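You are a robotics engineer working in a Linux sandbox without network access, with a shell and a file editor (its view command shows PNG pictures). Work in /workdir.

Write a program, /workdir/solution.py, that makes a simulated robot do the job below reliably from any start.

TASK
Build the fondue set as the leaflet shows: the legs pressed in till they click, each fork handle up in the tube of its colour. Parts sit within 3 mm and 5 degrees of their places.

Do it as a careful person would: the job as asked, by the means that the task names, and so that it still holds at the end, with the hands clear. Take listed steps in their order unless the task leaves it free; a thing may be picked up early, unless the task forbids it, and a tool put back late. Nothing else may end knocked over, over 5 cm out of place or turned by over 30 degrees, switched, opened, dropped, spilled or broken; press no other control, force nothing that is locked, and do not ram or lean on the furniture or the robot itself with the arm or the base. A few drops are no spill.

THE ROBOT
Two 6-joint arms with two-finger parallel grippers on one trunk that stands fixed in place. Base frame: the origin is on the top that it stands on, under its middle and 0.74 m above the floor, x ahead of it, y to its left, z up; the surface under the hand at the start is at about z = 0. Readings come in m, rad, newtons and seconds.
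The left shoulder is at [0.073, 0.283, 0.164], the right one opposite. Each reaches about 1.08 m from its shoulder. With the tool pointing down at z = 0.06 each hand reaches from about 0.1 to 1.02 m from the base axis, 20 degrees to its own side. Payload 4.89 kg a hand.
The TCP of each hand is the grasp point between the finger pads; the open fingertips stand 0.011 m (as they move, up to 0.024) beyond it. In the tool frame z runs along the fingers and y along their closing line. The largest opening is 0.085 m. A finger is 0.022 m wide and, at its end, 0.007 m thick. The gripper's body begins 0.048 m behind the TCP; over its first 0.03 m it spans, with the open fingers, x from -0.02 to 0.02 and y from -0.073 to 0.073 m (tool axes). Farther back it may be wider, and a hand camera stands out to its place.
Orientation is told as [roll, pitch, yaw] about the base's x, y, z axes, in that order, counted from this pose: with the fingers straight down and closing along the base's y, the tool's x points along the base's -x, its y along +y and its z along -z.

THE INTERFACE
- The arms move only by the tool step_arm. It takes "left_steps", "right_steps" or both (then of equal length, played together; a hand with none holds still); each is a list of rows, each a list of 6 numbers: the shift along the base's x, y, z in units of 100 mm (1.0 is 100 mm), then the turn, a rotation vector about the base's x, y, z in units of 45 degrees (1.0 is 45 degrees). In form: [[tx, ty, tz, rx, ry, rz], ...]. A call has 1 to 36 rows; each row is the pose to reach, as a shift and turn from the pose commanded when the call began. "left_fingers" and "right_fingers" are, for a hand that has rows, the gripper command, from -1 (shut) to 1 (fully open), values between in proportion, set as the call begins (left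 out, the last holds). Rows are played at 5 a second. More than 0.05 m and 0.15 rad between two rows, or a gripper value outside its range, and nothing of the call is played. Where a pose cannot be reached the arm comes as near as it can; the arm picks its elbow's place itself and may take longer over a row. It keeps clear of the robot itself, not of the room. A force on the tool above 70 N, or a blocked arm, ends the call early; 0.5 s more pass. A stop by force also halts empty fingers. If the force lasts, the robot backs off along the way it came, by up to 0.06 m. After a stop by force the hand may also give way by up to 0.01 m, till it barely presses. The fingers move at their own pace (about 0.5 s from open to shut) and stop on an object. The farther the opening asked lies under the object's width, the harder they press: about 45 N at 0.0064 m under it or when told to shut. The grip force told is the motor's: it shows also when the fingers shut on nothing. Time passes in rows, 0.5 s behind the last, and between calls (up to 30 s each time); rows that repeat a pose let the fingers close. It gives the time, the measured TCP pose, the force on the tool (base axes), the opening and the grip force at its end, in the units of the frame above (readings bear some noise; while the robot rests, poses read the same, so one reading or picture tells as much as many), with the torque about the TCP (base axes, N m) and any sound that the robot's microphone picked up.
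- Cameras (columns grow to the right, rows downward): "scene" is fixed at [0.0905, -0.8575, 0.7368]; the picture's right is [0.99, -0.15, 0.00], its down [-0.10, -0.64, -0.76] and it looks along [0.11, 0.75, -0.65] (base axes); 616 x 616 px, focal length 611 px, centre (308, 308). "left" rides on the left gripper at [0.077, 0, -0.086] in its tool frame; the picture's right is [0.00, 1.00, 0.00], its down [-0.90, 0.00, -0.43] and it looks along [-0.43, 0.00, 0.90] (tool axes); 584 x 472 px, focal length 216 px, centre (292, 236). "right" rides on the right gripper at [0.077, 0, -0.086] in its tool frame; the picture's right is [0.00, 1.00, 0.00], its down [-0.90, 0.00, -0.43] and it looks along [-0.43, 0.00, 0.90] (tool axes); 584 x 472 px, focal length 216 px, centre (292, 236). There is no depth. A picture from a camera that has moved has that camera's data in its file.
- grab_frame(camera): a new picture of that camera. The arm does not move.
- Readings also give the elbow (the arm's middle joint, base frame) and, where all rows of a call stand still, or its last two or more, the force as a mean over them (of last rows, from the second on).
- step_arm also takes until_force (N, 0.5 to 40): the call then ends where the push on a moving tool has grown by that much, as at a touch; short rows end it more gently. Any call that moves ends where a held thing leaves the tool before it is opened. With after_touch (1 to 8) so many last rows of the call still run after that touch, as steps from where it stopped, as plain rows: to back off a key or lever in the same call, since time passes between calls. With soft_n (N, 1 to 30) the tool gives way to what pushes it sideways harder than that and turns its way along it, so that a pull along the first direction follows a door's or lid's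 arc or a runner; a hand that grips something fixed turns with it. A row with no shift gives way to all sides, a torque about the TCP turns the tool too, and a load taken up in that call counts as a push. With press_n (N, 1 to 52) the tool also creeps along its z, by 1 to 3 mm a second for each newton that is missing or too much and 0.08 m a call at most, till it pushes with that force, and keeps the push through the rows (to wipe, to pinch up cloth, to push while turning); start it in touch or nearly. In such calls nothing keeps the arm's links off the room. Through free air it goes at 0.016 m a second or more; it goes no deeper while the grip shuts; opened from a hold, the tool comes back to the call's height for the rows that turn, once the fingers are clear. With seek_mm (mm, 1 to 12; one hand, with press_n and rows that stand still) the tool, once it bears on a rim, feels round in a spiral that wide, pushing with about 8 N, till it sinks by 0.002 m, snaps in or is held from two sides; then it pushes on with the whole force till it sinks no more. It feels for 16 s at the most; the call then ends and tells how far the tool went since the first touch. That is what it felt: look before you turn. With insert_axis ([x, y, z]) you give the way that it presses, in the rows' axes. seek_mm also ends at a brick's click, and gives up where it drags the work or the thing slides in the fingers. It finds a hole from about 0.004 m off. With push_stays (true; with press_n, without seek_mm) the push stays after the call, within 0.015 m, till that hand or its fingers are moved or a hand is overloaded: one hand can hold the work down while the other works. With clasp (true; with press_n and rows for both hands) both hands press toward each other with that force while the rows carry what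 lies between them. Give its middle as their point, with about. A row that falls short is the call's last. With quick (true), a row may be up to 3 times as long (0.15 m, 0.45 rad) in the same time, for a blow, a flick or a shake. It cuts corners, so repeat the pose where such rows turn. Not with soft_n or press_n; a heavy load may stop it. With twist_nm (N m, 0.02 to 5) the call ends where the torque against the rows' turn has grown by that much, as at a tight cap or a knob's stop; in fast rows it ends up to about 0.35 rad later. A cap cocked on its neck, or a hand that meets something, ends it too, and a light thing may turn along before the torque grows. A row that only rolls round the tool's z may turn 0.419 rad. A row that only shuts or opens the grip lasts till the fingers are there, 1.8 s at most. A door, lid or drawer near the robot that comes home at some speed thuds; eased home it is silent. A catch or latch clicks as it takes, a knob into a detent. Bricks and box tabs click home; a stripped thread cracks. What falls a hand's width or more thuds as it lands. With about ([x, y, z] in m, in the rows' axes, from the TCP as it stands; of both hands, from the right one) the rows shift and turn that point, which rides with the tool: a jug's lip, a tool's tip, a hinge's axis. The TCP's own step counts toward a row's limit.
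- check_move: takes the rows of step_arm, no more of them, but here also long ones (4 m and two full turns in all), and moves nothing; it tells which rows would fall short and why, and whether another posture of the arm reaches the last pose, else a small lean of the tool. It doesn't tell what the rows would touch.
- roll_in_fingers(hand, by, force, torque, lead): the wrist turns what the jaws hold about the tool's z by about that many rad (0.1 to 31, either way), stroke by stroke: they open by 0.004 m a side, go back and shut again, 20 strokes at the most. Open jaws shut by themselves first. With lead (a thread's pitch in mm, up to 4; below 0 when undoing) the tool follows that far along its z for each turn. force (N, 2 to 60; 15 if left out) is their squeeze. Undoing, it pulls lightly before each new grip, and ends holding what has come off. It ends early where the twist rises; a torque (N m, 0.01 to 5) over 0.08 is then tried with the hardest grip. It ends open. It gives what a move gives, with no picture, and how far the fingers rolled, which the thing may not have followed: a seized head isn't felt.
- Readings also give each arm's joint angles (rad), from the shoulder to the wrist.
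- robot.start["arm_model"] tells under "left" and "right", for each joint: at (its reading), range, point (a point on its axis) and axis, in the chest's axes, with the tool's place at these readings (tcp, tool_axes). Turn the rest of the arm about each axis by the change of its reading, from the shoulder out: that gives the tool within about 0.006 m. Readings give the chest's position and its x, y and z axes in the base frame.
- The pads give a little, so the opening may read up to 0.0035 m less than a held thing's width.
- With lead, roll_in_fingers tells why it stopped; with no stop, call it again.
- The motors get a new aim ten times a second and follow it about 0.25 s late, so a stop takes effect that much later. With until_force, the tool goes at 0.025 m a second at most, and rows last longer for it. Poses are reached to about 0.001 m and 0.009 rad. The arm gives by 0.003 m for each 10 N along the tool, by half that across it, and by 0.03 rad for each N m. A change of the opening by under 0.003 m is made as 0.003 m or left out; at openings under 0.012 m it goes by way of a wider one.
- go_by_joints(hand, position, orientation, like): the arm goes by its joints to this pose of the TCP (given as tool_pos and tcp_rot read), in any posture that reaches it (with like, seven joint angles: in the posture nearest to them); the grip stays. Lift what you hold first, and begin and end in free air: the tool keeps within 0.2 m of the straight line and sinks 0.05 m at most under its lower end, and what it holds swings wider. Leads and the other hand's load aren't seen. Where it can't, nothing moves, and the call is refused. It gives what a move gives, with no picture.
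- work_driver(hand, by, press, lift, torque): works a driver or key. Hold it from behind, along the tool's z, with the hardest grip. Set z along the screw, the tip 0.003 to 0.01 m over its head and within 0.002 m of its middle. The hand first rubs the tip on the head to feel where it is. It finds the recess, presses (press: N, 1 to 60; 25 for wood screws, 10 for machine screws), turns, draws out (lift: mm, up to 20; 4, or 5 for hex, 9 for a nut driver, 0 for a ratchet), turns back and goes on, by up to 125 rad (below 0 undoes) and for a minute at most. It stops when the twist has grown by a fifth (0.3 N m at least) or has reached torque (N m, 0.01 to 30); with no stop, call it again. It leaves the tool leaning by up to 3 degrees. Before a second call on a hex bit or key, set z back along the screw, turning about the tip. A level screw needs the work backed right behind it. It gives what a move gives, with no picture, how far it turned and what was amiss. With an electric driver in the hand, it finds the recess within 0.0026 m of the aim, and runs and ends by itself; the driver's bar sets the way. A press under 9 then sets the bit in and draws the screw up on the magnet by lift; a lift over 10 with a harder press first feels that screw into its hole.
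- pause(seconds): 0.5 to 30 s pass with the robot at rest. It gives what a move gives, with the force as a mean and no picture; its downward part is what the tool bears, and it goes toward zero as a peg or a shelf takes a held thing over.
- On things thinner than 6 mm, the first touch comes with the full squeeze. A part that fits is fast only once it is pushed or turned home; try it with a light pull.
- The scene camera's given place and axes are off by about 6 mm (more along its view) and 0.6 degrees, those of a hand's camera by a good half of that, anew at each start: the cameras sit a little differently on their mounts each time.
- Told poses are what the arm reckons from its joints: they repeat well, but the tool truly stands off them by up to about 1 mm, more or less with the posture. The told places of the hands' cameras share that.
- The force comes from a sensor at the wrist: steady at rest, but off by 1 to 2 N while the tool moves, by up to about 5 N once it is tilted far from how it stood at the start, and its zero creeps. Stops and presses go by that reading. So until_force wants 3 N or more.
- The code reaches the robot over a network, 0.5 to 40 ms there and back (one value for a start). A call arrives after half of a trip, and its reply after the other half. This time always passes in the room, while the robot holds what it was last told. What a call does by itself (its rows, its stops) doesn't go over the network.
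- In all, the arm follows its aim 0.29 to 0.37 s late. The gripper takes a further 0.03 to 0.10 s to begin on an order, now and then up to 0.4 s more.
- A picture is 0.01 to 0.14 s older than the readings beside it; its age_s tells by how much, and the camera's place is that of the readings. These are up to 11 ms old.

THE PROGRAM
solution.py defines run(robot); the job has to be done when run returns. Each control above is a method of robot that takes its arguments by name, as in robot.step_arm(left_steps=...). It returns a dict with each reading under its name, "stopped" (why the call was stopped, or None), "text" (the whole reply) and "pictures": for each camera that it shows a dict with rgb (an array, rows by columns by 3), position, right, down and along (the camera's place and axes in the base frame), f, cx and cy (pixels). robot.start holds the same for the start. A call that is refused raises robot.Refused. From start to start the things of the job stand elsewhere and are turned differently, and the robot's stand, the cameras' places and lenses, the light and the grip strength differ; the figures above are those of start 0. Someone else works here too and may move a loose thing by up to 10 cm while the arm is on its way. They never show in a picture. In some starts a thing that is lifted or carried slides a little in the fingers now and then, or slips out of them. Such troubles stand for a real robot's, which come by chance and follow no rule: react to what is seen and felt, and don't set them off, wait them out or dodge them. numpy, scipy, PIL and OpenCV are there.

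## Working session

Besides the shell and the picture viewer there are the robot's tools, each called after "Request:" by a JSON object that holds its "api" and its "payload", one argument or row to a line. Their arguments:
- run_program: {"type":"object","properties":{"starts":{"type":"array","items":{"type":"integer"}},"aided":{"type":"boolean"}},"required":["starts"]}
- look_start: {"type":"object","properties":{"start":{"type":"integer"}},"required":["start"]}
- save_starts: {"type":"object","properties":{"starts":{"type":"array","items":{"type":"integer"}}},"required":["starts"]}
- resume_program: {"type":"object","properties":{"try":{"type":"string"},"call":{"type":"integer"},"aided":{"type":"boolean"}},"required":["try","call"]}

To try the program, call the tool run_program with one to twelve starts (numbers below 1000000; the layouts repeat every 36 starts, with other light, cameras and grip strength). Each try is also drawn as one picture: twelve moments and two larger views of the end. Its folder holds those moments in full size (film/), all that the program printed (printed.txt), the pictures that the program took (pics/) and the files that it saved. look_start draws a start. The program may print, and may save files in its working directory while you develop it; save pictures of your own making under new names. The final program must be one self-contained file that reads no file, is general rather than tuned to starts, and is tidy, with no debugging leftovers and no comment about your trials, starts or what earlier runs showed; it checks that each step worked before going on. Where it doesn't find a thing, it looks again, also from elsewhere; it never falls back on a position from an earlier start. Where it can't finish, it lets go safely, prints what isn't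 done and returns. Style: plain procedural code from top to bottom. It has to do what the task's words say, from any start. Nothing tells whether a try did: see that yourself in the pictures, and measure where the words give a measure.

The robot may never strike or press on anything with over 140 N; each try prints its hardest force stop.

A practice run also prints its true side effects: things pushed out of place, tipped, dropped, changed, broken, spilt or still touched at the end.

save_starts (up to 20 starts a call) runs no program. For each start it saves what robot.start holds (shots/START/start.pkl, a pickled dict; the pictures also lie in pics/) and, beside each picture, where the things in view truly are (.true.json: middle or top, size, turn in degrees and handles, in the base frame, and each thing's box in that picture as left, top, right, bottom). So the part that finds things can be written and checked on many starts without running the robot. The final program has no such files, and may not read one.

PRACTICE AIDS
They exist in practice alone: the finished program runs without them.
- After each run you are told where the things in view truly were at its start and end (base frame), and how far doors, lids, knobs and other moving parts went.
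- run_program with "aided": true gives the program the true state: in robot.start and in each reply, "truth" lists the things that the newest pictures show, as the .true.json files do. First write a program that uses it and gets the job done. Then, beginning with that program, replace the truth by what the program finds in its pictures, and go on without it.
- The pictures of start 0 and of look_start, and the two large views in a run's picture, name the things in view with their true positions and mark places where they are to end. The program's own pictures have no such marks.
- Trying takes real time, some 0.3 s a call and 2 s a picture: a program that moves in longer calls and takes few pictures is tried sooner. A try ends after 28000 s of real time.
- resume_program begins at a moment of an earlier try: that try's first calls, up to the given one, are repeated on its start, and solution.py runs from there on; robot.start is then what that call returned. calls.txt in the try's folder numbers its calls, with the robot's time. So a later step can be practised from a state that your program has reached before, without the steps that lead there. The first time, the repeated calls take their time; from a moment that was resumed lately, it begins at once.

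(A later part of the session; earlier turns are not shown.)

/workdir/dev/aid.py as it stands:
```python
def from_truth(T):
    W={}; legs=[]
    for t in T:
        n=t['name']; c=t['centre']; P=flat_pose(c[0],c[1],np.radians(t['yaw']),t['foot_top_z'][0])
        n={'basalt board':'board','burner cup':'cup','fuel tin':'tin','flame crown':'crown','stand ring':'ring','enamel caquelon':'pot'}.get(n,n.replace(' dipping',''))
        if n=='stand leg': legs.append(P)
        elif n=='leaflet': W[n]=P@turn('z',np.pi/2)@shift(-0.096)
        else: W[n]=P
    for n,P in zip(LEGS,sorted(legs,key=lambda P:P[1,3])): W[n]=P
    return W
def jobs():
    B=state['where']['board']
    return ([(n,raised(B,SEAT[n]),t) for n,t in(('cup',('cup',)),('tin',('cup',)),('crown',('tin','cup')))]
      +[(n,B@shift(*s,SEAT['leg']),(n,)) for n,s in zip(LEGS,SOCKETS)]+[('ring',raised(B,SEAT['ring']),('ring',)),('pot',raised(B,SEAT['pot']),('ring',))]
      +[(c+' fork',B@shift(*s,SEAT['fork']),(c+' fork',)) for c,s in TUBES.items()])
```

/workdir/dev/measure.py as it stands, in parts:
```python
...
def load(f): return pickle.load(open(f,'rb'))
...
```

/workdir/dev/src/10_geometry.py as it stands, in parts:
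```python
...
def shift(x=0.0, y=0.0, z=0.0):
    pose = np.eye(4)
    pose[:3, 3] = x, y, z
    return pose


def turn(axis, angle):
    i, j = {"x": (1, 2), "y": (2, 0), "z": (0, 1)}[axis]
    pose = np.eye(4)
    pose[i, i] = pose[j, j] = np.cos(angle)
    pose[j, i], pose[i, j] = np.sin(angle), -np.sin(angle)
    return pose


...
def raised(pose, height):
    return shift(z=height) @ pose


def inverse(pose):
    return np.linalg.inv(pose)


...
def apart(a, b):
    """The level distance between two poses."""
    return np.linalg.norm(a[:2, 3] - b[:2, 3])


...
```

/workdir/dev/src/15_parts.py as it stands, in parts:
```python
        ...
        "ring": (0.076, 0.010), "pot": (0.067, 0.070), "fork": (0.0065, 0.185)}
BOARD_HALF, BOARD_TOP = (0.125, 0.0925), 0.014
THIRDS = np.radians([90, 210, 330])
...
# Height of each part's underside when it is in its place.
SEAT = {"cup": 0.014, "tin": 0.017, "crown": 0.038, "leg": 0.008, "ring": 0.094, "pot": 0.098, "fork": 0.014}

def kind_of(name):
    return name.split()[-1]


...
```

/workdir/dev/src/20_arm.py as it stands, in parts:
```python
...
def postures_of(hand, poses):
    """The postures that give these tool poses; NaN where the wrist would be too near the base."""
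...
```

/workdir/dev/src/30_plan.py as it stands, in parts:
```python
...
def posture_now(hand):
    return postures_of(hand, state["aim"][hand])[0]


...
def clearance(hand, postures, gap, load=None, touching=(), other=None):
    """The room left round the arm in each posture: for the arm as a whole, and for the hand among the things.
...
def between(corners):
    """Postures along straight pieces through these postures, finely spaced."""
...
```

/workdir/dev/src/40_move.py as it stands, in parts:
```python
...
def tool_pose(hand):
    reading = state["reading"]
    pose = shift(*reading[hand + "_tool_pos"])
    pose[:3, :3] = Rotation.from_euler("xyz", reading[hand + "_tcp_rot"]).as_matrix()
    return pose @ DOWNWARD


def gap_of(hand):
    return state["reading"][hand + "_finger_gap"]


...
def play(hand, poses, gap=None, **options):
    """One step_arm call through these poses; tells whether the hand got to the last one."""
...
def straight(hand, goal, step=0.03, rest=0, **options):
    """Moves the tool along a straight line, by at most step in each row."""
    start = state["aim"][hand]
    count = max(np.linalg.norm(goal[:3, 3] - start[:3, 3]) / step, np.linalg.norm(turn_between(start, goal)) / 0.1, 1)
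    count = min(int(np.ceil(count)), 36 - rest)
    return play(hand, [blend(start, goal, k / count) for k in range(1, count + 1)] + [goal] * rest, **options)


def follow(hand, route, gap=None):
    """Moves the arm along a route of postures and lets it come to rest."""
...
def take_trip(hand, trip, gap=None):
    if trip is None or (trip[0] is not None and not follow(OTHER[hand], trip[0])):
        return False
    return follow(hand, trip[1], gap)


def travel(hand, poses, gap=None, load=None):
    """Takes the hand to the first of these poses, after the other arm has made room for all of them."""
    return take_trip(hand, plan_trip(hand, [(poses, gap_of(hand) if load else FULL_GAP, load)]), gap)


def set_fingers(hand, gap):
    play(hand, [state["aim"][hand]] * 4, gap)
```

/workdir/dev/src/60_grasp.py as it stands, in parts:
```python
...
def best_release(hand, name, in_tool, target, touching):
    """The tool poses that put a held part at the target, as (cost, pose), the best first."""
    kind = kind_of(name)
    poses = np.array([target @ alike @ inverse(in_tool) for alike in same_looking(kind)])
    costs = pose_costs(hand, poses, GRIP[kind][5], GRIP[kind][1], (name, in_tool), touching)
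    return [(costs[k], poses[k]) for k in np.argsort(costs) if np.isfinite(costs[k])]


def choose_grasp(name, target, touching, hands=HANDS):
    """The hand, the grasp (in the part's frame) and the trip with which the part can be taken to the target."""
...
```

```bash
cd /workdir; df -h . | tail -1; cat > dev/e3.py <<'E'
import pickle
LOG=[]
def note(tag,hand):
    r=state['reading']; std=('time','left_','right_','chest','left joints','right joints')
    extra=[l for l in r['text'].split('\n') if not l.startswith(std)]
    print(f"{tag:14s}{hand[0]} t={r['time']} p={r[hand+'_tool_pos']} F={r[hand+'_contact_force']} M={r[hand+'_moment']} g={r[hand+'_finger_gap']}/{r[hand+'_finger_force']}",extra or '')
def shot(hand,tag):
    r=state['robot'].grab_frame(camera=hand); p=dict(r['pictures'][hand]); f=f"v{len(LOG):03d}.png"
    cv2.imwrite(f,p.pop('rgb')[:,:,::-1])
    LOG.append(dict(file=f,tag=tag,hand=hand,pic=p,tool=tool_pose(hand),gap=gap_of(hand),truth=r['truth'],q={h:posture_now(h) for h in HANDS}))
    pickle.dump(LOG,open('log.pkl','wb'))
    return r['truth']
def run(robot):
    d=robot.start
    state.update(robot=robot,base={h:np.array(d['arm_model'][h]['point'][0])*[1,1,0] for h in HANDS},reading=d,held=(),where={})
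    state['aim']={h:tool_pose(h) for h in HANDS}
    T={}
    def add(tr):
        for t in tr: T[(t['name'],tuple(t['centre']))]=t
        state['where']=from_truth(T.values())
    add(d['truth'])
    for h in HANDS:
        q=posture_now(h); a=q.copy(); a[2]=max(q[2],.34); a[1]=min(a[1],.7); sw=max(q[0],0); b=np.array([sw,.26,.38,0,np.pi/2,sw])
        follow(h,between([q,a,b])); note('up',h)
    for h in HANDS: add(shot(h,'survey'))
    for h,p in(('left',(.46,.36)),('right',(.33,-.3)),('right',(.42,-.08))):
        print(travel(h,[shift(*p,.36)@DOWNWARD])); add(shot(h,'survey'))
    W=state['where']; print(list(W))
    for h in HANDS:
        n=0
        for yaw,z in((-100,.13),(0,.2),(100,.13)):
            P=shift(*W['board'][:2,3],z)@turn('z',np.radians(yaw+(-35 if h=='left' else 35)))@shift(.02)@DOWNWARD
            if clearance(h,postures_of(h,P),.085)[0][0]>0 and travel(h,[P]): shot(h,'calib')
    for name,target,touch in jobs():
        k=kind_of(name); width,opening,_,_,lift,over=GRIP[k]
        if name not in W: continue
        c=choose_grasp(name,target,touch)
        if c is None: print('NO GRASP',name); continue
        h,g,trip=c; pick=W[name]@g
        print('=====',name,h,'tilt',round(np.degrees(np.arcsin(g[2,0]))))
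        if not take_trip(h,trip,FULL_GAP): note('TRIP FAIL',h); continue
        tr=shot(h,'pick '+name)
        new=[P for n,P in from_truth(tr).items() if kind_of(n)==k and (k=='leg' or n==name)]
        if new:
            P=min(new,key=lambda P:apart(P,W[name]))
            if apart(P,W[name])>.002: print('MOVED',name,P[:3,3],W[name][:3,3]); W[name]=P; pick=P@g; straight(h,raised(pick,lift))
        straight(h,raised(pick,.03),gap=opening)
        straight(h,pick,step=.005,until_force=8); note('down',h)
        set_fingers(h,0); note('shut',h)
        in_tool=inverse(tool_pose(h))@W[name]; state['held']=(name,)
        straight(h,raised(pick,lift),step=.015,rest=2); note('lift',h)
        shot(h,'lifted '+name)
        rel=best_release(h,name,in_tool,target,touch)[0][1]
        if not travel(h,[raised(rel,over),rel],load=(name,in_tool)): note('CARRY FAIL',h)
        note('over',h); shot(h,'over '+name)
        if gap_of(h)<0.002: set_fingers(h,FULL_GAP); shot(h,'lost'); return
        entry={'cup':.014,'tin':.026,'crown':.016,'leg':.032,'ring':.016,'pot':.012,'fork':.062}[k]
        straight(h,raised(rel,entry),rest=1); note('entry',h)
        straight(h,raised(rel,-.012),step=.002,until_force=5); note('touch',h)
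        print('   bottom',(tool_pose(h)@in_tool)[:3,3].round(4),'target',target[:3,3].round(4))
        if k=='leg':
            for f in(12,25,38,50):
                play(h,[state['aim'][h]]*6,press_n=f,insert_axis=[0,0,-1]); note(f'press{f}',h)
                if 'click' in state['reading']['text']: break
        set_fingers(h,opening); note('open',h)
        state['held']=(); W[name]=target
        straight(h,raised(state['aim'][h],.07),rest=2)
        tr=shot(h,'after '+name)
        print('   truth',[(t['name'],t['centre'],t['foot_top_z'],t['yaw'],t['tilt']) for t in tr if k in t['name'] or k=='pot' and 'caq' in t['name'] or 'board' in t['name']])
    for h in HANDS: straight(h,raised(state['aim'][h],.08))
E
cat dev/src/[1-6]*.py dev/aid.py dev/e3.py > solution.py
```

```text
/dev/vda        252G  1.5G   80G   2% /
```

Request:
{"api": "run_program", "payload": {
  "starts": [16],
  "aided": true
}}

```text
start 16: the program ran to its end; ended at 144 s after 75 calls; force stops 0; side effects: none; picture: runs/004_start16/film.png
truly, at the start (base frame, m): basalt board middle [0.339, -0.093, 0.036], turned -86.0 degrees; burner cup middle [0.208, -0.304, 0.012], turned 39.0 degrees; fuel tin middle [0.204, -0.503, 0.016], turned -100.0 degrees; flame crown middle [0.186, -0.154, 0.009], turned -12.0 degrees; stand ring middle [0.414, 0.157, 0.005], turned -75.0 degrees; enamel caquelon middle [0.396, -0.373, 0.035], turned -87.0 degrees; green dipping fork middle [0.269, 0.319, 0.101], turned -67.0 degrees; blue dipping fork middle [0.317, 0.342, 0.101], turned -67.0 degrees; yellow dipping fork middle [0.37, 0.362, 0.101], turned -67.0 degrees; red dipping fork middle [0.421, 0.383, 0.101], turned -67.0 degrees; stand leg middle [0.185,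 0.218, 0.057], turned 99.0 degrees; stand leg middle [0.193, 0.164, 0.057], turned 99.0 degrees; stand leg middle [0.201, 0.109, 0.057], turned 99.0 degrees; leaflet middle [0.646, -0.163, 0.133], turned -88.0 degrees; fork rack middle [0.345, 0.351, 0.016], turned 23.0 degrees
truly, at the end (base frame, m): basalt board middle [0.339, -0.093, 0.036], turned -86.0 degrees; burner cup middle [0.339, -0.093, 0.028], turned 64.0 degrees; fuel tin middle [0.339, -0.093, 0.036], turned 154.0 degrees; flame crown middle [0.098, -0.13, 0.009], turned -7.0 degrees; stand ring middle [0.414, 0.157, 0.005], turned -75.0 degrees; enamel caquelon middle [0.396, -0.373, 0.035], turned -87.0 degrees; green dipping fork middle [0.269, 0.319, 0.101], turned -67.0 degrees; blue dipping fork middle [0.317, 0.342, 0.101], turned -67.0 degrees; yellow dipping fork middle [0.37, 0.362, 0.101], turned -67.0 degrees; red dipping fork middle [0.421, 0.383, 0.101], turned -67.0 degrees; stand leg middle [0.185, 0.218, 0.057], turned 99.0 degrees; stand leg middle [0.193, 0.164, 0.057], turned 99.0 degrees; stand leg middle [0.201, 0.109, 0.057], turned 99.0 degrees; leaflet middle [0.646, -0.163, 0.133], turned -88.0 degrees; leg rack middle [0.193, 0.164, 0.016], turned -81.0 degrees; fork rack middle [0.345, 0.351, 0.016], turned 23.0 degrees
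0553/42.8 
lift          l t=69.6 p=[0.2078, -0.3039, 0.1113] F=[0.1, -0.9, -0.6] M=[0.11, -0.01, -0.02] g=0.0553/42.8 
over          l t=72.4 p=[0.3391, -0.0931, 0.1208] F=[0.1, -0.1, 0.0] M=[0.0, -0.01, 0.0] g=0.0553/42.1 
entry         l t=74.0 p=[0.3387, -0.0931, 0.0591] F=[0.1, -0.2, 0.1] M=[0.03, 0.02, 0.01] g=0.0553/42.8 
touch         l t=76.3 p=[0.3389, -0.093, 0.0479] F=[0.0, -0.6, 0.5] M=[0.01, -0.02, 0.01] g=0.0553/42.6 ["stopped in row 9 (left hand): the force on the tool changed by as much as was asked; the commanded pose now lies on the row's line, as far along as the tool got"]
   bottom [ 0.3388 -0.0931  0.0162] target [ 0.339 -0.093  0.014]
open          l t=78.0 p=[0.3389, -0.093, 0.0479] F=[0.0, -0.6, 0.1] M=[0.08, 0.0, 0.01] g=0.0703/0.0 
   truth [('basalt board', [0.339, -0.093, 0.036], [0.0, 0.071], -86.0, 0), ('burner cup', [0.339, -0.093, 0.028], [0.016, 0.04], 64.0, 0)]
===== tin right tilt -12
down          r t=105.4 p=[0.2041, -0.5033, 0.047] F=[-0.7, 0.8, 0.5] M=[-0.14, -0.11, 0.0] g=0.064/0.0 
shut          r t=107.1 p=[0.2041, -0.5033, 0.0472] F=[-0.8, 0.3, 0.3] M=[-0.06, -0.11, -0.02] g=0.0465/43.1 
lift          r t=109.4 p=[0.2044, -0.5034, 0.1262] F=[0.0, 0.2, -1.1] M=[-0.02, 0.03, -0.02] g=0.0465/43.0 
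over          r t=122.1 p=[0.3383, -0.0926, 0.1344] F=[0.0, 0.2, 0.1] M=[-0.06, 0.04, -0.01] g=0.0465/42.5 
entry         r t=123.4 p=[0.3388, -0.0935, 0.09] F=[-0.1, 0.2, 0.6] M=[-0.03, 0.04, 0.01] g=0.0465/42.6 
touch         r t=126.8 p=[0.339, -0.0929, 0.0672] F=[-0.1, 0.8, 1.5] M=[-0.09, 0.03, 0.01] g=0.0465/42.5 ["stopped in row 14 (right hand): the force on the tool changed by as much as was asked; the commanded pose now lies on the row's line, as far along as the tool got"]
   bottom [ 0.3395 -0.093   0.02  ] target [ 0.339 -0.093  0.017]
open          r t=128.5 p=[0.339, -0.0929, 0.0672] F=[0.1, 0.6, 0.7] M=[-0.12, 0.06, 0.01] g=0.064/0.0 
   truth [('basalt board', [0.339, -0.093, 0.036], [0.0, 0.071], -86.0, 0), ('fuel tin', [0.339, -0.093, 0.036], [0.02, 0.052], 154.0, 0)]
===== crown right tilt 0
down          r t=135.6 p=[0.186, -0.1539, 0.0229] F=[-0.4, 0.6, 0.7] M=[-0.08, -0.04, 0.01] g=0.07/0.1 
shut          r t=137.5 p=[0.1862, -0.1537, 0.0245] F=[1.0, 1.0, 2.2] M=[-0.11, 0.11, -0.01] g=0.0/34.5 
lift          r t=139.8 p=[0.1855, -0.1541, 0.1016] F=[0.0, 0.6, 0.3] M=[-0.07, 0.01, -0.02] g=0.0/33.5 
over          r t=141.8 p=[0.3396, -0.0928, 0.1214] F=[-0.3, 0.2, 0.2] M=[-0.05, -0.06, 0.0] g=0.0/34.6
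```

```bash
cd /workdir; head -12 runs/004_start16/printed.txt | cut -c1-200; cat > dev/show.py <<'E'
import sys,pickle,cv2,numpy as np,glob
run=glob.glob(f'/workdir/runs/{int(sys.argv[1]):03d}_*')[0]; L=pickle.load(open(run+'/log.pkl','rb'))
if len(sys.argv)==2: print([f"{i}:{e['tag']}" for i,e in enumerate(L)]); sys.exit()
T=[]
for a in sys.argv[2:]:
    for i,e in enumerate(L):
        if a==str(i) or not a.isdigit() and a in e['tag']:
            im=cv2.imread(run+'/'+e['file'])[:400]; cv2.putText(im,f"{i} {e['tag']}",(4,16),0,.55,(255,0,255),2); T.append(im)
while len(T)%3 and len(T)>3: T.append(T[0]*0)
cv2.imwrite('/tmp/f.jpg',np.vstack([np.hstack(T[i:i+3]) for i in range(0,len(T),3)]))
E
python3 dev/show.py 4 "over cup" "lifted tin" "over tin" crown
```

```text
up            l t=1.8 p=[0.3198, 0.2863, 0.3804] F=[0.2, -0.2, 0.0] M=[0.02, 0.02, -0.01] g=0.0851/0.1 
up            r t=4.7 p=[0.3187, -0.2843, 0.3798] F=[-0.2, 0.7, 0.0] M=[-0.11, -0.03, -0.01] g=0.0851/0.0 
True
True
True
['board', 'cup', 'tin', 'crown', 'ring', 'pot', 'green fork', 'blue fork', 'yellow fork', 'red fork', 'leaflet', 'fork rack', 'leg rack', 'first leg', 'second leg', 'third leg']
===== cup left tilt 0
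down          l t=65.6 p=[0.2084, -0.3041, 0.0315] F=[0.0, -0.3, 0.2] M=[0.04, -0.01, 0.0] g=0.0703/0.1 
shut          l t=67.3 p=[0.2081, -0.304, 0.0317] F=[0.7, -0.3, 0.4] M=[0.04, 0.06, -0.02] g=0.0553/42.8 
lift          l t=69.6 p=[0.2078, -0.3039, 0.1113] F=[0.1, -0.9, -0.6] M=[0.11, -0.01, -0.02] g=0.0553/42.8 
over          l t=72.4 p=[0.3391, -0.0931, 0.1208] F=[0.1, -0.1, 0.0] M=[0.0, -0.01, 0.0] g=0.0553/42.1 
entry         l t=74.0 p=[0.3387, -0.0931, 0.0591] F=[0.1, -0.2, 0.1] M=[0.03, 0.02, 0.01] g=0.0553/42.8 
```

View /tmp/f.jpg

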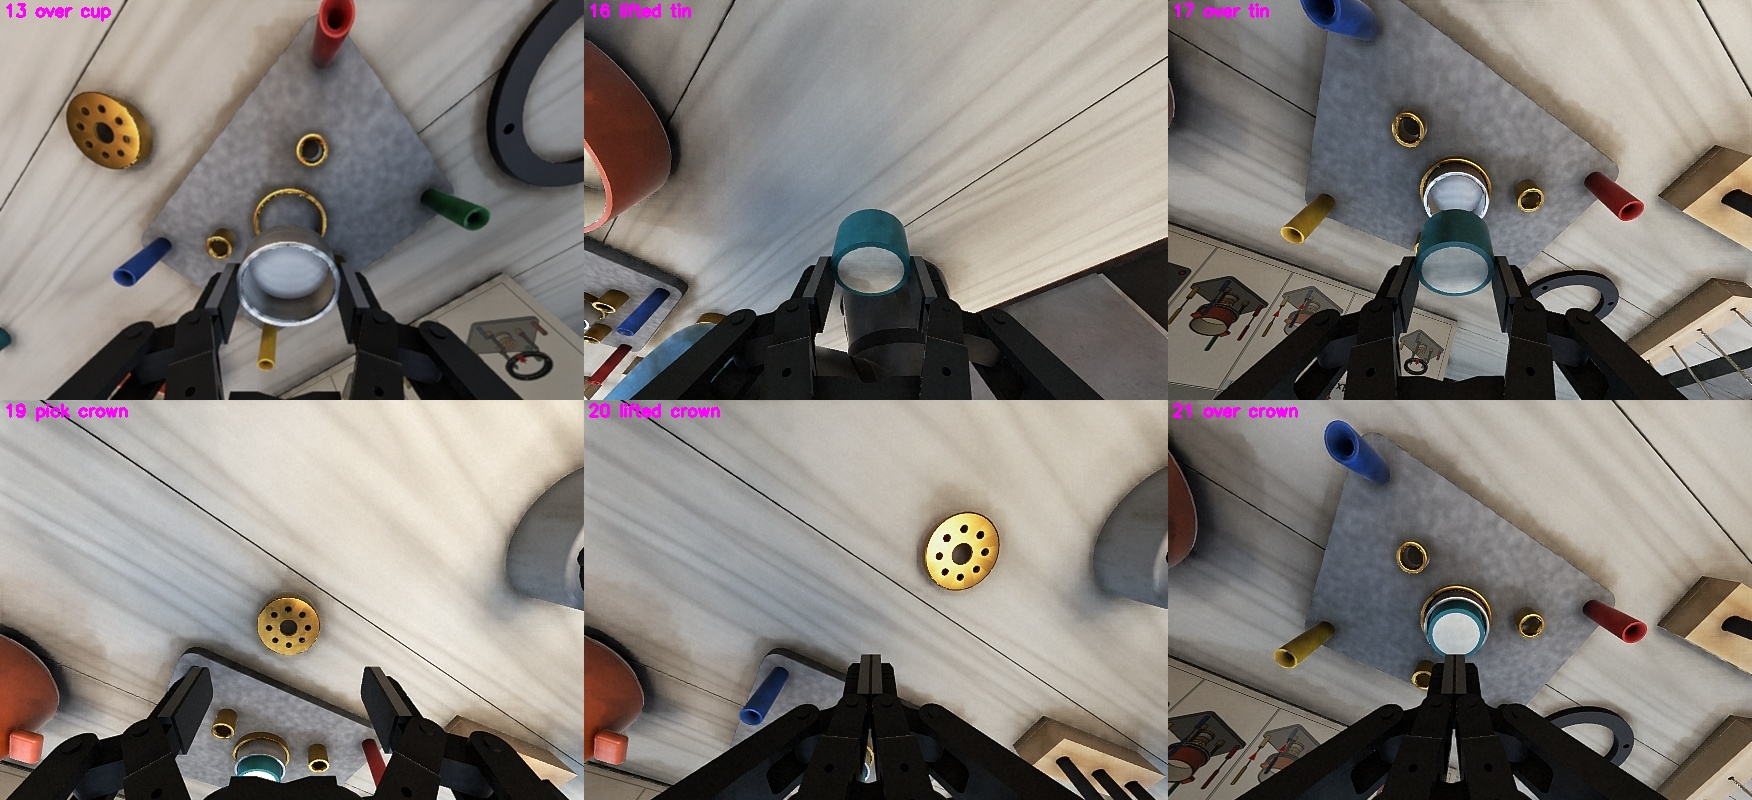

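```bash
cd /workdir
python3 - <<'E'
s=open('dev/src/15_parts.py').read()
s=s.replace('(0.125, 0.0925), 0.014','(0.125, 0.0925), 0.016').replace('{"cup": 0.014, "tin": 0.017, "crown": 0.038','{"cup": 0.016, "tin": 0.020, "crown": 0.040').replace('"fork": 0.014}','"fork": 0.016}')
open('dev/src/15_parts.py','w').write(s)
s=open('dev/e3.py').read()
s=s.replace("    for name,target,touch in jobs():\n","    J=jobs()\n    while J:\n        name,target,touch=job=J.pop(0)\n")
s=s.replace("""note('down',h)
""","""note('down',h)
        tr=shot(h,'at '+name)
        new=[P for n,P in from_truth(tr).items() if kind_of(n)==k and (k=='leg' or n==name)]
        if k not in('leg','fork') and (not new or apart(new[0],W[name])>.002):
            straight(h,raised(pick,.2),rest=1,gap=FULL_GAP); P=from_truth(shot(h,'moved '+name))[name]; print('MOVED LATE',name,W[name][:3,3],P[:3,3]); W[name]=P; J.insert(0,job); continue
""")
s=s.replace("""        if gap_of(h)<0.002: set_fingers(h,FULL_GAP); shot(h,'lost'); return
""","""        if gap_of(h)<0.002: set_fingers(h,FULL_GAP); print([t for t in shot(h,'lost') if k in t['name']]); state['held']=(); continue
""")
s=s.replace("""    print(f"{tag""","""    extra=[e[:60] if e.startswith('stopped in row') and 'as much as was asked' in e else e for e in extra]
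    print(f"{tag""").replace("{tag:14s}","{tag:8s}").replace(" M={r[hand+'_moment']}","")
open('dev/e3.py','w').write(s)
E
cat dev/src/[1-6]*.py dev/aid.py dev/e3.py > solution.py; echo 'print("\n"*3000)' >/dev/null
```

```text
(no output)
```

Request:
{"api": "run_program", "payload": {
  "starts": [16],
  "aided": true
}}

```text
start 16: the program ran to its end; ended at 422 s after 244 calls; force stops 0; side effects: none; picture: runs/005_start16/film.png
truly, at the start (base frame, m): basalt board middle [0.339, -0.093, 0.036], turned -86.0 degrees; burner cup middle [0.208, -0.304, 0.012], turned 39.0 degrees; fuel tin middle [0.204, -0.503, 0.016], turned -100.0 degrees; flame crown middle [0.186, -0.154, 0.009], turned -12.0 degrees; stand ring middle [0.414, 0.157, 0.005], turned -75.0 degrees; enamel caquelon middle [0.396, -0.373, 0.035], turned -87.0 degrees; green dipping fork middle [0.269, 0.319, 0.101], turned -67.0 degrees; blue dipping fork middle [0.317, 0.342, 0.101], turned -67.0 degrees; yellow dipping fork middle [0.37, 0.362, 0.101], turned -67.0 degrees; red dipping fork middle [0.421, 0.383, 0.101], turned -67.0 degrees; stand leg middle [0.185, 0.218, 0.057], turned 99.0 degrees; stand leg middle [0.193, 0.164, 0.057], turned 99.0 degrees; stand leg middle [0.201, 0.109, 0.057], turned 99.0 degrees; leaflet middle [0.646, -0.163, 0.133], turned -88.0 degrees; fork rack middle [0.345, 0.351, 0.016], turned 23.0 degrees
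truly, at the end (base frame, m): basalt board middle [0.339, -0.093, 0.036], turned -86.0 degrees; stand ring middle [0.339, -0.093, 0.109], turned -86.0 degrees; enamel caquelon middle [0.338, -0.092, 0.137], turned -88.0 degrees; green dipping fork middle [0.403, 0.016, 0.109], turned -119.0 degrees; blue dipping fork middle [0.272, -0.199, 0.109], turned -131.0 degrees; yellow dipping fork middle [0.414, -0.192, 0.109], turned -119.0 degrees; red dipping fork middle [0.26, 0.007, 0.109], turned -118.0 degrees; stand leg middle [0.302, -0.038, 0.065], turned 94.0 degrees; stand leg middle [0.405, -0.088, 0.065], turned 94.0 degrees; leaflet middle [0.646, -0.163, 0.133], turned -88.0 degrees
dipping fork', [0.317, 0.342, 0.101], [0.008, 0.193], -67.0, 2), ('yellow dipping fork', [0.37, 0.362, 0.101], [0.008, 0.193], -67.0, 0), ('red dipping fork', [0.26, 0.007, 0.109], [0.016, 0.201], -118.0, 0), ('fork rack', [0.345, 0.351, 0.016], [0.0, 0.031], 23.0, 0)]
===== blue fork left tilt 0
down    l t=367.5 p=[0.3173, 0.342, 0.1821] F=[0.5, 0.0, -0.4] g=0.0339/0.1 
shut    l t=369.2 p=[0.3174, 0.3418, 0.1823] F=[0.6, -1.0, 0.6] g=0.0129/42.9 
lift    l t=371.4 p=[0.3168, 0.3417, 0.2528] F=[0.1, 0.0, -1.1] g=0.0129/42.3 
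over    l t=377.9 p=[0.2741, -0.2035, 0.2653] F=[0.5, 0.0, -0.2] g=0.0129/43.2 
entry   l t=379.1 p=[0.2743, -0.2025, 0.2527] F=[0.4, -0.2, -0.2] g=0.0129/42.0 
touch   l t=386.3 p=[0.2744, -0.203, 0.1901] F=[0.2, 0.2, 0.4] g=0.0129/42.8 ['stopped in row 33 (left hand): the force on the tool changed']
   bottom [ 0.2745 -0.2033  0.0158] target [ 0.2745 -0.2028  0.016 ]
open    l t=388.0 p=[0.2752, -0.2041, 0.1901] F=[0.4, 0.0, -0.2] g=0.0343/0.1 
   truth [('basalt board', [0.339, -0.093, 0.036], [0.0, 0.071], -86.0, 0), ('green dipping fork', [0.403, 0.016, 0.109], [0.016, 0.201], -119.0, 0), ('blue dipping fork', [0.272, -0.199, 0.109], [0.016, 0.201], -131.0, 3), ('yellow dipping fork', [0.357, 0.382, 0.101], [0.008, 0.193], -35.0, 2), ('red dipping fork', [0.26, 0.007, 0.109], [0.016, 0.201], -118.0, 0)]
===== yellow fork left tilt 0
MOVED yellow fork [0.357 0.382 0.008] [0.37  0.362 0.008]
down    l t=399.1 p=[0.357, 0.382, 0.1824] F=[0.5, 0.0, -0.3] g=0.0339/0.1 
shut    l t=401.1 p=[0.3572, 0.3819, 0.1826] F=[0.9, -0.5, 0.1] g=0.0129/43.1 
lift    l t=403.2 p=[0.3571, 0.3817, 0.2523] F=[0.1, -0.1, -0.7] g=0.0129/42.5 
over    l t=407.8 p=[0.4178, -0.1934, 0.2657] F=[0.6, -0.3, -0.5] g=0.0129/42.7 
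entry   l t=409.0 p=[0.4181, -0.1925, 0.2524] F=[0.3, -0.3, -0.2] g=0.0129/42.8 
touch   l t=416.0 p=[0.4184, -0.193, 0.1923] F=[0.4, -0.4, 0.8] g=0.0129/42.8 ['stopped in row 33 (left hand): the force on the tool changed']
   bottom [ 0.4182 -0.1923  0.0177] target [ 0.4181 -0.1927  0.016 ]
open    l t=417.7 p=[0.4184, -0.193, 0.1922] F=[0.4, -0.1, -0.3] g=0.0343/0.0 
   truth [('basalt board', [0.339, -0.093, 0.036], [0.0, 0.071], -86.0, 0), ('green dipping fork', [0.403, 0.016, 0.109], [0.016, 0.201], -119.0, 0), ('blue dipping fork', [0.272, -0.199, 0.109], [0.016, 0.201], -131.0, 3), ('yellow dipping fork', [0.414, -0.192, 0.109], [0.016, 0.201], -119.0, 3), ('red dipping fork', [0.26, 0.007, 0.109], [0.016, 0.201], -118.0, 0)]
```

```bash
cd /workdir; sed -n '/===== crown/,/===== blue/p' runs/005_start16/printed.txt | grep -v '^entry\|^over\|^down' | sed "s/('basalt board'[^)]*), //; s/stopped in row//; s/the force on the tool changed//" | cut -c1-260; python3 dev/show.py 5 "at crown" "over first" "after third" "pick ring" "over ring" "after ring" "over pot" "after pot" "over yellow"; python3 dev/show.py 5 | cut -c1-10
```

```text
===== crown right tilt 0
shut    r t=143.5 p=[0.186, -0.1542, 0.0231] F=[-0.2, 0.0, 0.6] g=0.056/42.8 
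lift    r t=145.8 p=[0.1859, -0.1543, 0.1024] F=[-0.3, 0.3, -0.7] g=0.056/42.6 
touch   r t=151.8 p=[0.339, -0.0929, 0.0626] F=[0.2, 0.1, 1.8] g=0.0556/40.5 [' 11 (right hand): the force on the tool change']
   bottom [ 0.3391 -0.0926  0.0395] target [ 0.339 -0.093  0.04 ]
open    r t=153.6 p=[0.339, -0.0929, 0.0626] F=[0.3, -0.1, 1.3] g=0.0703/0.1 
   truth [('flame crown', [0.339, -0.093, 0.049], [0.04, 0.057], -5.0, 0)]
===== first leg left tilt 0
shut    l t=170.6 p=[0.2006, 0.109, 0.0903] F=[-0.1, -0.1, 0.2] g=0.014/42.6 
lift    l t=172.7 p=[0.2015, 0.109, 0.16] F=[0.1, -0.2, -0.6] g=0.014/42.5 
touch   l t=179.7 p=[0.4047, -0.0882, 0.0993] F=[0.2, -0.5, 1.2] g=0.014/43.0 [' 14 (left hand): ']
   bottom [ 0.4053 -0.0882  0.017 ] target [ 0.4048 -0.0884  0.008 ]
press12 l t=181.6 p=[0.405, -0.0886, 0.0991] F=[-1.1, 0.9, 11.6] g=0.014/43.2 
press25 l t=183.5 p=[0.405, -0.0885, 0.098] F=[-5.1, 5.3, 26.1] g=0.014/43.1 ['heard: snap']
press38 l t=185.4 p=[0.4057, -0.0889, 0.0928] F=[-3.8, 2.8, 33.5] g=0.014/42.5 
press50 l t=187.3 p=[0.4066, -0.0898, 0.068] F=[-0.4, 0.9, 28.4] g=0.014/42.9 
open    l t=189.5 p=[0.4066, -0.0897, 0.068] F=[-0.3, -0.7, 0.3] g=0.0343/0.0 
   truth [('stand leg', [0.185, 0.218, 0.057], [0.008, 0.106], 99.0, 0), ('stand leg', [0.193, 0.164, 0.057], [0.008, 0.106], 99.0, 0), ('stand leg', [0.405, -0.088, 0.065], [0.016, 0.114], 94.0, 0), ('leg rack', [0.193, 0.164, 0.016], [0.0, 0.032], -81.0, 0)]
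===== second leg left tilt 0
shut    l t=199.3 p=[0.1926, 0.164, 0.0904] F=[-0.1, -0.3, 0.6] g=0.014/42.7 
lift    l t=201.4 p=[0.1928, 0.1641, 0.1602] F=[0.1, -0.1, -0.7] g=0.014/42.7 
touch   l t=208.5 p=[0.3022, -0.0382, 0.0998] F=[0.4, -0.5, 0.5] g=0.014/42.4 [' 14 (left hand): ']
   bottom [ 0.3027 -0.0384  0.0174] target [ 0.3021 -0.0383  0.008 ]
press12 l t=210.4 p=[0.302, -0.0385, 0.0996] F=[0.5, 1.0, 10.1] g=0.014/42.4 
press25 l t=212.3 p=[0.3017, -0.0385, 0.0984] F=[-4.6, 5.2, 25.3] g=0.014/42.6 ['heard: snap']
press38 l t=214.2 p=[0.3027, -0.0389, 0.0928] F=[-3.9, 3.6, 33.2] g=0.014/42.6 
press50 l t=216.2 p=[0.3034, -0.0396, 0.07] F=[0.6, 1.7, 27.4] g=0.014/42.8 
open    l t=218.7 p=[0.3034, -0.0396, 0.07] F=[0.4, -0.3, 0.1] g=0.0343/0.0 
   truth [('stand leg', [0.185, 0.218, 0.057], [0.008, 0.106], 99.0, 0), ('stand leg', [0.302, -0.039, 0.065], [0.016, 0.114], 94.0, 0), ('stand leg', [0.405, -0.088, 0.065], [0.016, 0.114], 94.0, 0), ('leg rack', [0.193, 0.164, 0.016], [0.0, 0.032], -81.0, 0)
===== third leg right tilt 0
shut    r t=240.5 p=[0.1853, 0.2178, 0.0903] F=[-0.3, 0.0, 1.1] g=0.014/43.1 
lift    r t=242.6 p=[0.1853, 0.2178, 0.1602] F=[0.0, -0.1, 0.4] g=0.014/42.7 
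touch   r t=250.7 p=[0.3099, -0.1524, 0.0994] F=[-0.2, -0.1, 1.3] g=0.014/42.7 [' 14 (right hand): the force on the tool change']
   bottom [ 0.31   -0.1517  0.0171] target [ 0.3101 -0.1523  0.008 ]
press12 r t=252.6 p=[0.3104, -0.1522, 0.0993] F=[-1.4, -0.4, 11.7] g=0.014/43.3 
press25 r t=254.5 p=[0.3111, -0.1519, 0.0992] F=[-3.1, -1.0, 24.9] g=0.014/42.1 
press38 r t=256.4 p=[0.3111, -0.1524, 0.0964] F=[-4.7, -1.7, 35.4] g=0.014/42.5 ['heard: snap']
press50 r t=258.3 p=[0.3123, -0.1518, 0.0815] F=[-2.6, -2.4, 36.7] g=0.0136/43.0 
open    r t=260.9 p=[0.3119, -0.152, 0.0815] F=[-0.1, 0.4, 0.9] g=0.0343/0.2 
   truth [('stand leg', [0.31, -0.153, 0.065], [0.016, 0.114], 51.0, 0), ('stand leg', [0.302, -0.038, 0.065], [0.016, 0.114], 94.0, 0), ('stand leg', [0.405, -0.088, 0.065], [0.016, 0.114], 94.0, 0), ('leg rack', [0.193, 0.164, 0.016], [0.0, 0.032], -81.0, 0)
===== ring right tilt 0
shut    r t=270.6 p=[0.4464, 0.1012, 0.0252] F=[-0.8, -0.3, 0.3] g=0.0213/41.9 
lift    r t=273.1 p=[0.446, 0.1014, 0.1255] F=[-0.3, 0.3, -2.0] g=0.0213/42.6 
touch   r t=278.8 p=[0.361, -0.1546, 0.1295] F=[-0.3, -0.9, -1.5] g=0.0213/42.0 [' 6 (right hand): ']
   bottom [ 0.3395 -0.0938  0.1043] target [ 0.339 -0.093  0.094]
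open    r t=280.5 p=[0.3607, -0.1537, 0.1297] F=[0.1, 0.5, 0.9] g=0.0423/0.1 
   truth [('stand ring', [0.339, -0.093, 0.109], [0.104, 0.114], -86.0, 0)]
===== pot right tilt 0
shut    r t=290.1 p=[0.361, -0.3186, 0.0647] F=[1.7, 1.0, 2.9] g=0.0046/39.9 
lift    r t=292.4 p=[0.3604, -0.3188, 0.1539] F=[-0.3, 0.5, -2.6] g=0.0046/40.0 
touch   r t=298.5 p=[0.3034, -0.0385, 0.1662] F=[0.5, 0.7, -0.6] g=0.0046/40.4 [' 8 (right hand): ']
   bottom [ 0.3399 -0.0931  0.1025] target [ 0.339 -0.093  0.098]
open    r t=300.2 p=[0.3035, -0.0386, 0.1663] F=[-0.2, 0.4, 1.0] g=0.0301/0.0 
   truth [('enamel caquelon', [0.338, -0.092, 0.137], [0.102, 0.172], -88.0, 0)]
===== red fork left tilt 0
shut    l t=318.7 p=[0.4208, 0.3831, 0.182] F=[0.3, 0.0, 0.6] g=0.0129/42.8 
lift    l t=320.8 p=[0.4207, 0.3832, 0.2521] F=[0.3, 0.3, -0.7] g=0.0129/42.9 
touch   l t=332.5 p=[0.2597, 0.0066, 0.1898] F=[0.0, -0.1, 0.7] g=0.0129/42.5 [' 33 (left hand): ']
   bottom [0.2599 0.0066 0.0158] target [0.2599 0.0067 0.016 ]
open    l t=334.2 p=[0.2597, 0.0066, 0.1898] F=[0.2, -0.1, 0.0] g=0.0343/0.0 
   truth [('green dipping fork', [0.269, 0.319, 0.101], [0.008, 0.193], -67.0, 0), ('blue dipping fork', [0.317, 0.342, 0.101], [0.008, 0.193], -67.0, 2), ('yellow dipping fork', [0.37, 0.362, 0.101], [0.008, 0.193], -67.0, 0), ('red dipping fork', [0.26, 0.00
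===== green fork left tilt 0
shut    l t=343.9 p=[0.2691, 0.319, 0.1821] F=[0.3, 0.1, 0.3] g=0.0129/42.8 
lift    l t=346.0 p=[0.2689, 0.3189, 0.252] F=[0.4, 0.0, -0.1] g=0.0129/43.2 
touch   l t=357.2 p=[0.4036, 0.0167, 0.1914] F=[0.5, 0.0, 0.3] g=0.0129/43.0 [' 33 (left hand): ']
   bottom [0.4037 0.0167 0.0173] target [0.4035 0.0168 0.016 ]
open    l t=358.9 p=[0.4035, 0.0167, 0.1913] F=[0.4, 0.2, -0.1] g=0.0343/0.0 
   truth [('green dipping fork', [0.403, 0.017, 0.109], [0.016, 0.201], -119.0, 1), ('blue dipping fork', [0.317, 0.342, 0.101], [0.008, 0.193], -67.0, 2), ('yellow dipping fork', [0.37, 0.362, 0.101], [0.008, 0.193], -67.0, 0), ('red dipping fork', [0.26, 0.0
===== blue fork left tilt 0
['0:survey
```

View /tmp/f.jpg

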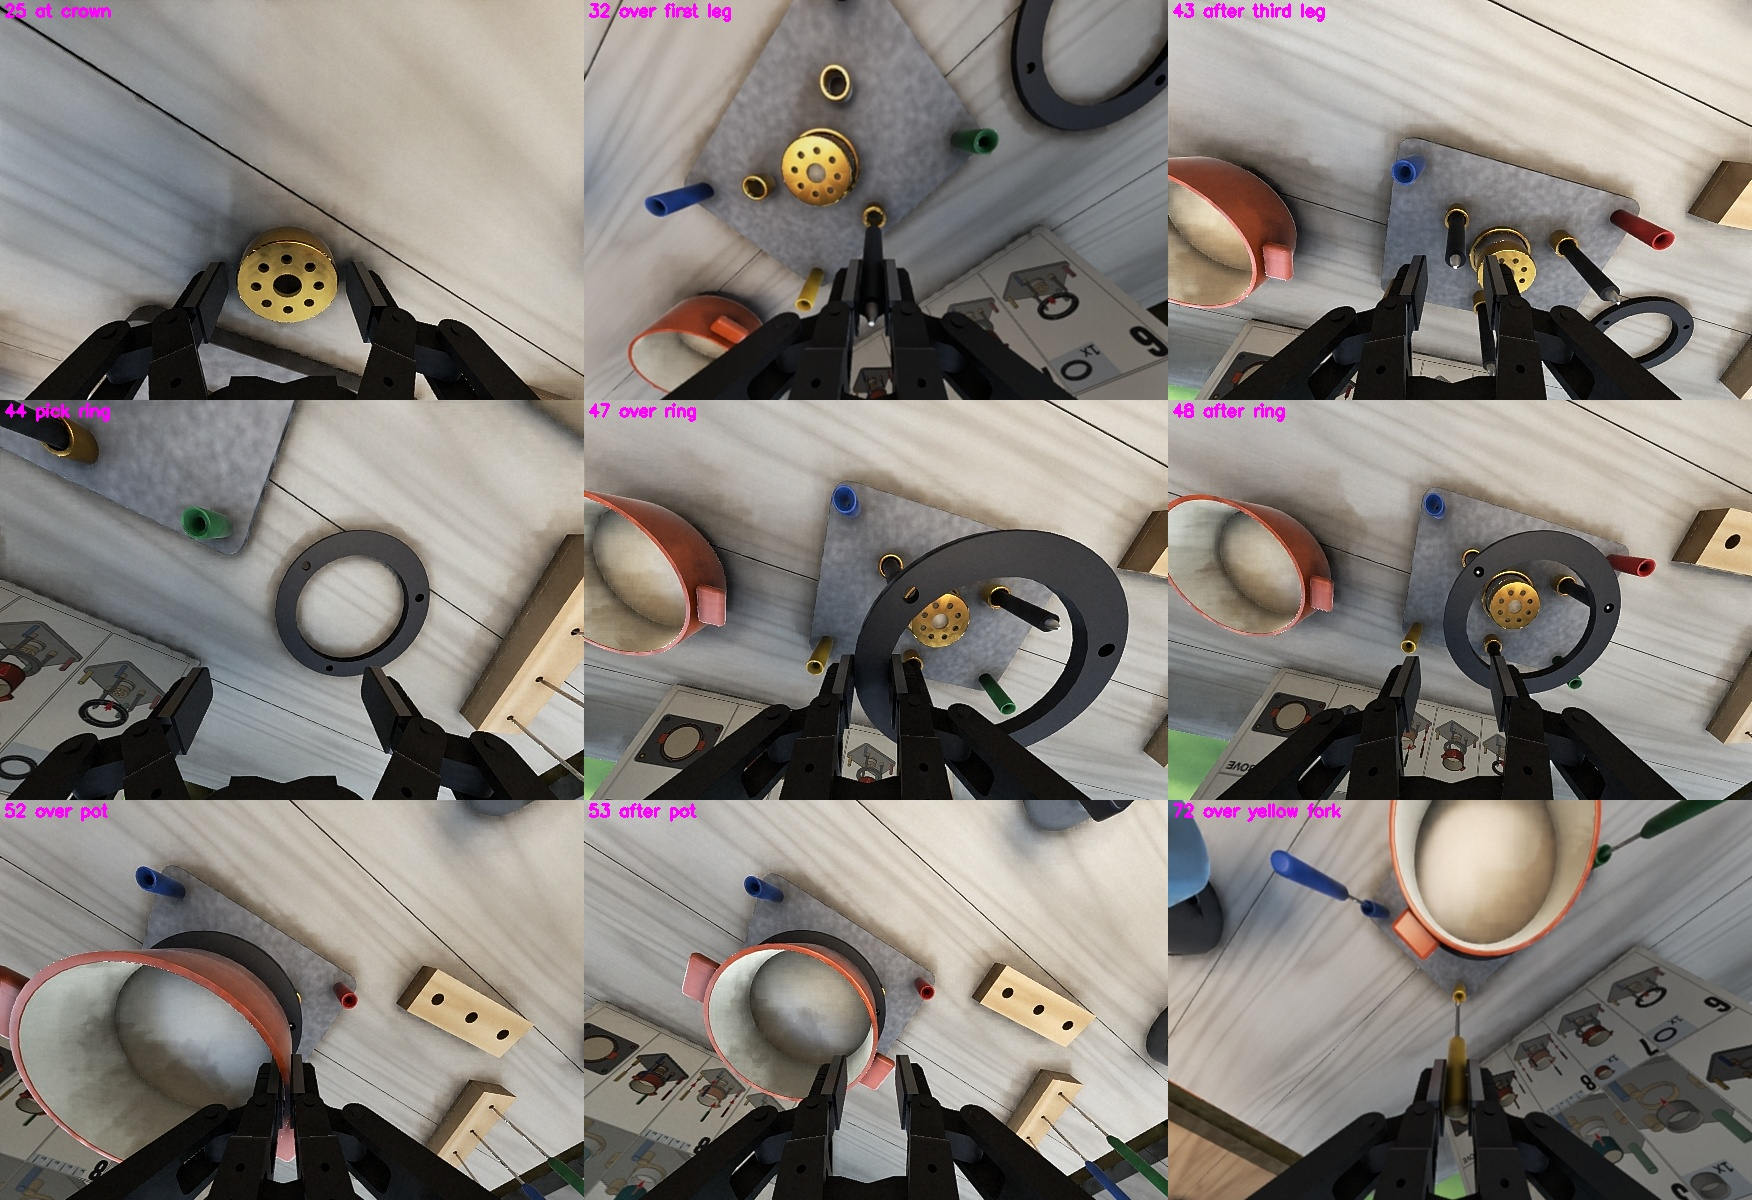

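```bash
cd /workdir
python3 - <<'E'
import pickle
L=pickle.load(open('runs/005_start16/log.pkl','rb'))
for i,e in enumerate(L):
    if i>=58: print(i,e['tag'],[(t['name'][:6],t['centre'][:2],t['yaw'],t['tilt']) for t in e['truth'] if t['name'][:6] in('blue d','yellow','fork r')])
E
python3 dev/show.py 5 "pick blue" "at blue" "lifted blue" "pick yellow" "at yellow" "pick first"
```

```text
58 after red fork [('blue d', [0.317, 0.342], -67.0, 2), ('yellow', [0.37, 0.362], -67.0, 0), ('fork r', [0.345, 0.351], 23.0, 0)]
59 pick green fork [('blue d', [0.317, 0.342], -67.0, 2), ('yellow', [0.37, 0.362], -67.0, 0), ('fork r', [0.345, 0.351], 23.0, 0)]
60 at green fork [('blue d', [0.317, 0.342], -67.0, 2), ('yellow', [0.37, 0.362], -67.0, 0), ('fork r', [0.345, 0.351], 23.0, 0)]
61 lifted green fork [('blue d', [0.317, 0.342], -67.0, 2), ('yellow', [0.37, 0.362], -67.0, 0), ('fork r', [0.345, 0.351], 23.0, 0)]
62 over green fork [('blue d', [0.317, 0.342], -67.0, 2), ('yellow', [0.37, 0.362], -67.0, 0), ('fork r', [0.345, 0.351], 23.0, 0)]
63 after green fork [('blue d', [0.317, 0.342], -67.0, 2), ('yellow', [0.37, 0.362], -67.0, 0), ('fork r', [0.345, 0.351], 23.0, 0)]
64 pick blue fork [('blue d', [0.317, 0.342], -67.0, 2), ('yellow', [0.37, 0.362], -67.0, 0), ('fork r', [0.345, 0.351], 23.0, 0)]
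65 at blue fork [('blue d', [0.317, 0.342], -67.0, 2), ('yellow', [0.37, 0.362], -67.0, 0), ('fork r', [0.345, 0.351], 23.0, 0)]
66 lifted blue fork [('blue d', [0.316, 0.342], -67.0, 2), ('yellow', [0.357, 0.382], -35.0, 2), ('fork r', [0.34, 0.36], 48.0, 0)]
67 over blue fork [('blue d', [0.274, -0.203], -131.0, 2), ('yellow', [0.357, 0.382], -35.0, 2)]
68 after blue fork [('blue d', [0.272, -0.199], -131.0, 3), ('yellow', [0.357, 0.382], -35.0, 2)]
69 pick yellow fork [('blue d', [0.272, -0.199], -131.0, 3), ('yellow', [0.357, 0.382], -35.0, 2), ('fork r', [0.34, 0.36], 48.0, 0)]
70 at yellow fork [('blue d', [0.272, -0.199], -131.0, 3), ('yellow', [0.357, 0.382], -35.0, 2), ('fork r', [0.34, 0.36], 48.0, 0)]
71 lifted yellow fork [('blue d', [0.272, -0.199], -131.0, 3), ('yellow', [0.357, 0.381], -35.0, 0), ('fork r', [0.34, 0.36], 48.0, 0)]
72 over yellow fork [('blue d', [0.272, -0.199], -131.0, 3), ('yellow', [0.418, -0.193], -119.0, 0)]
73 after yellow fork [('blue d', [0.272, -0.199], -131.0, 3), ('yellow', [0.414, -0.192], -119.0, 3)]
```

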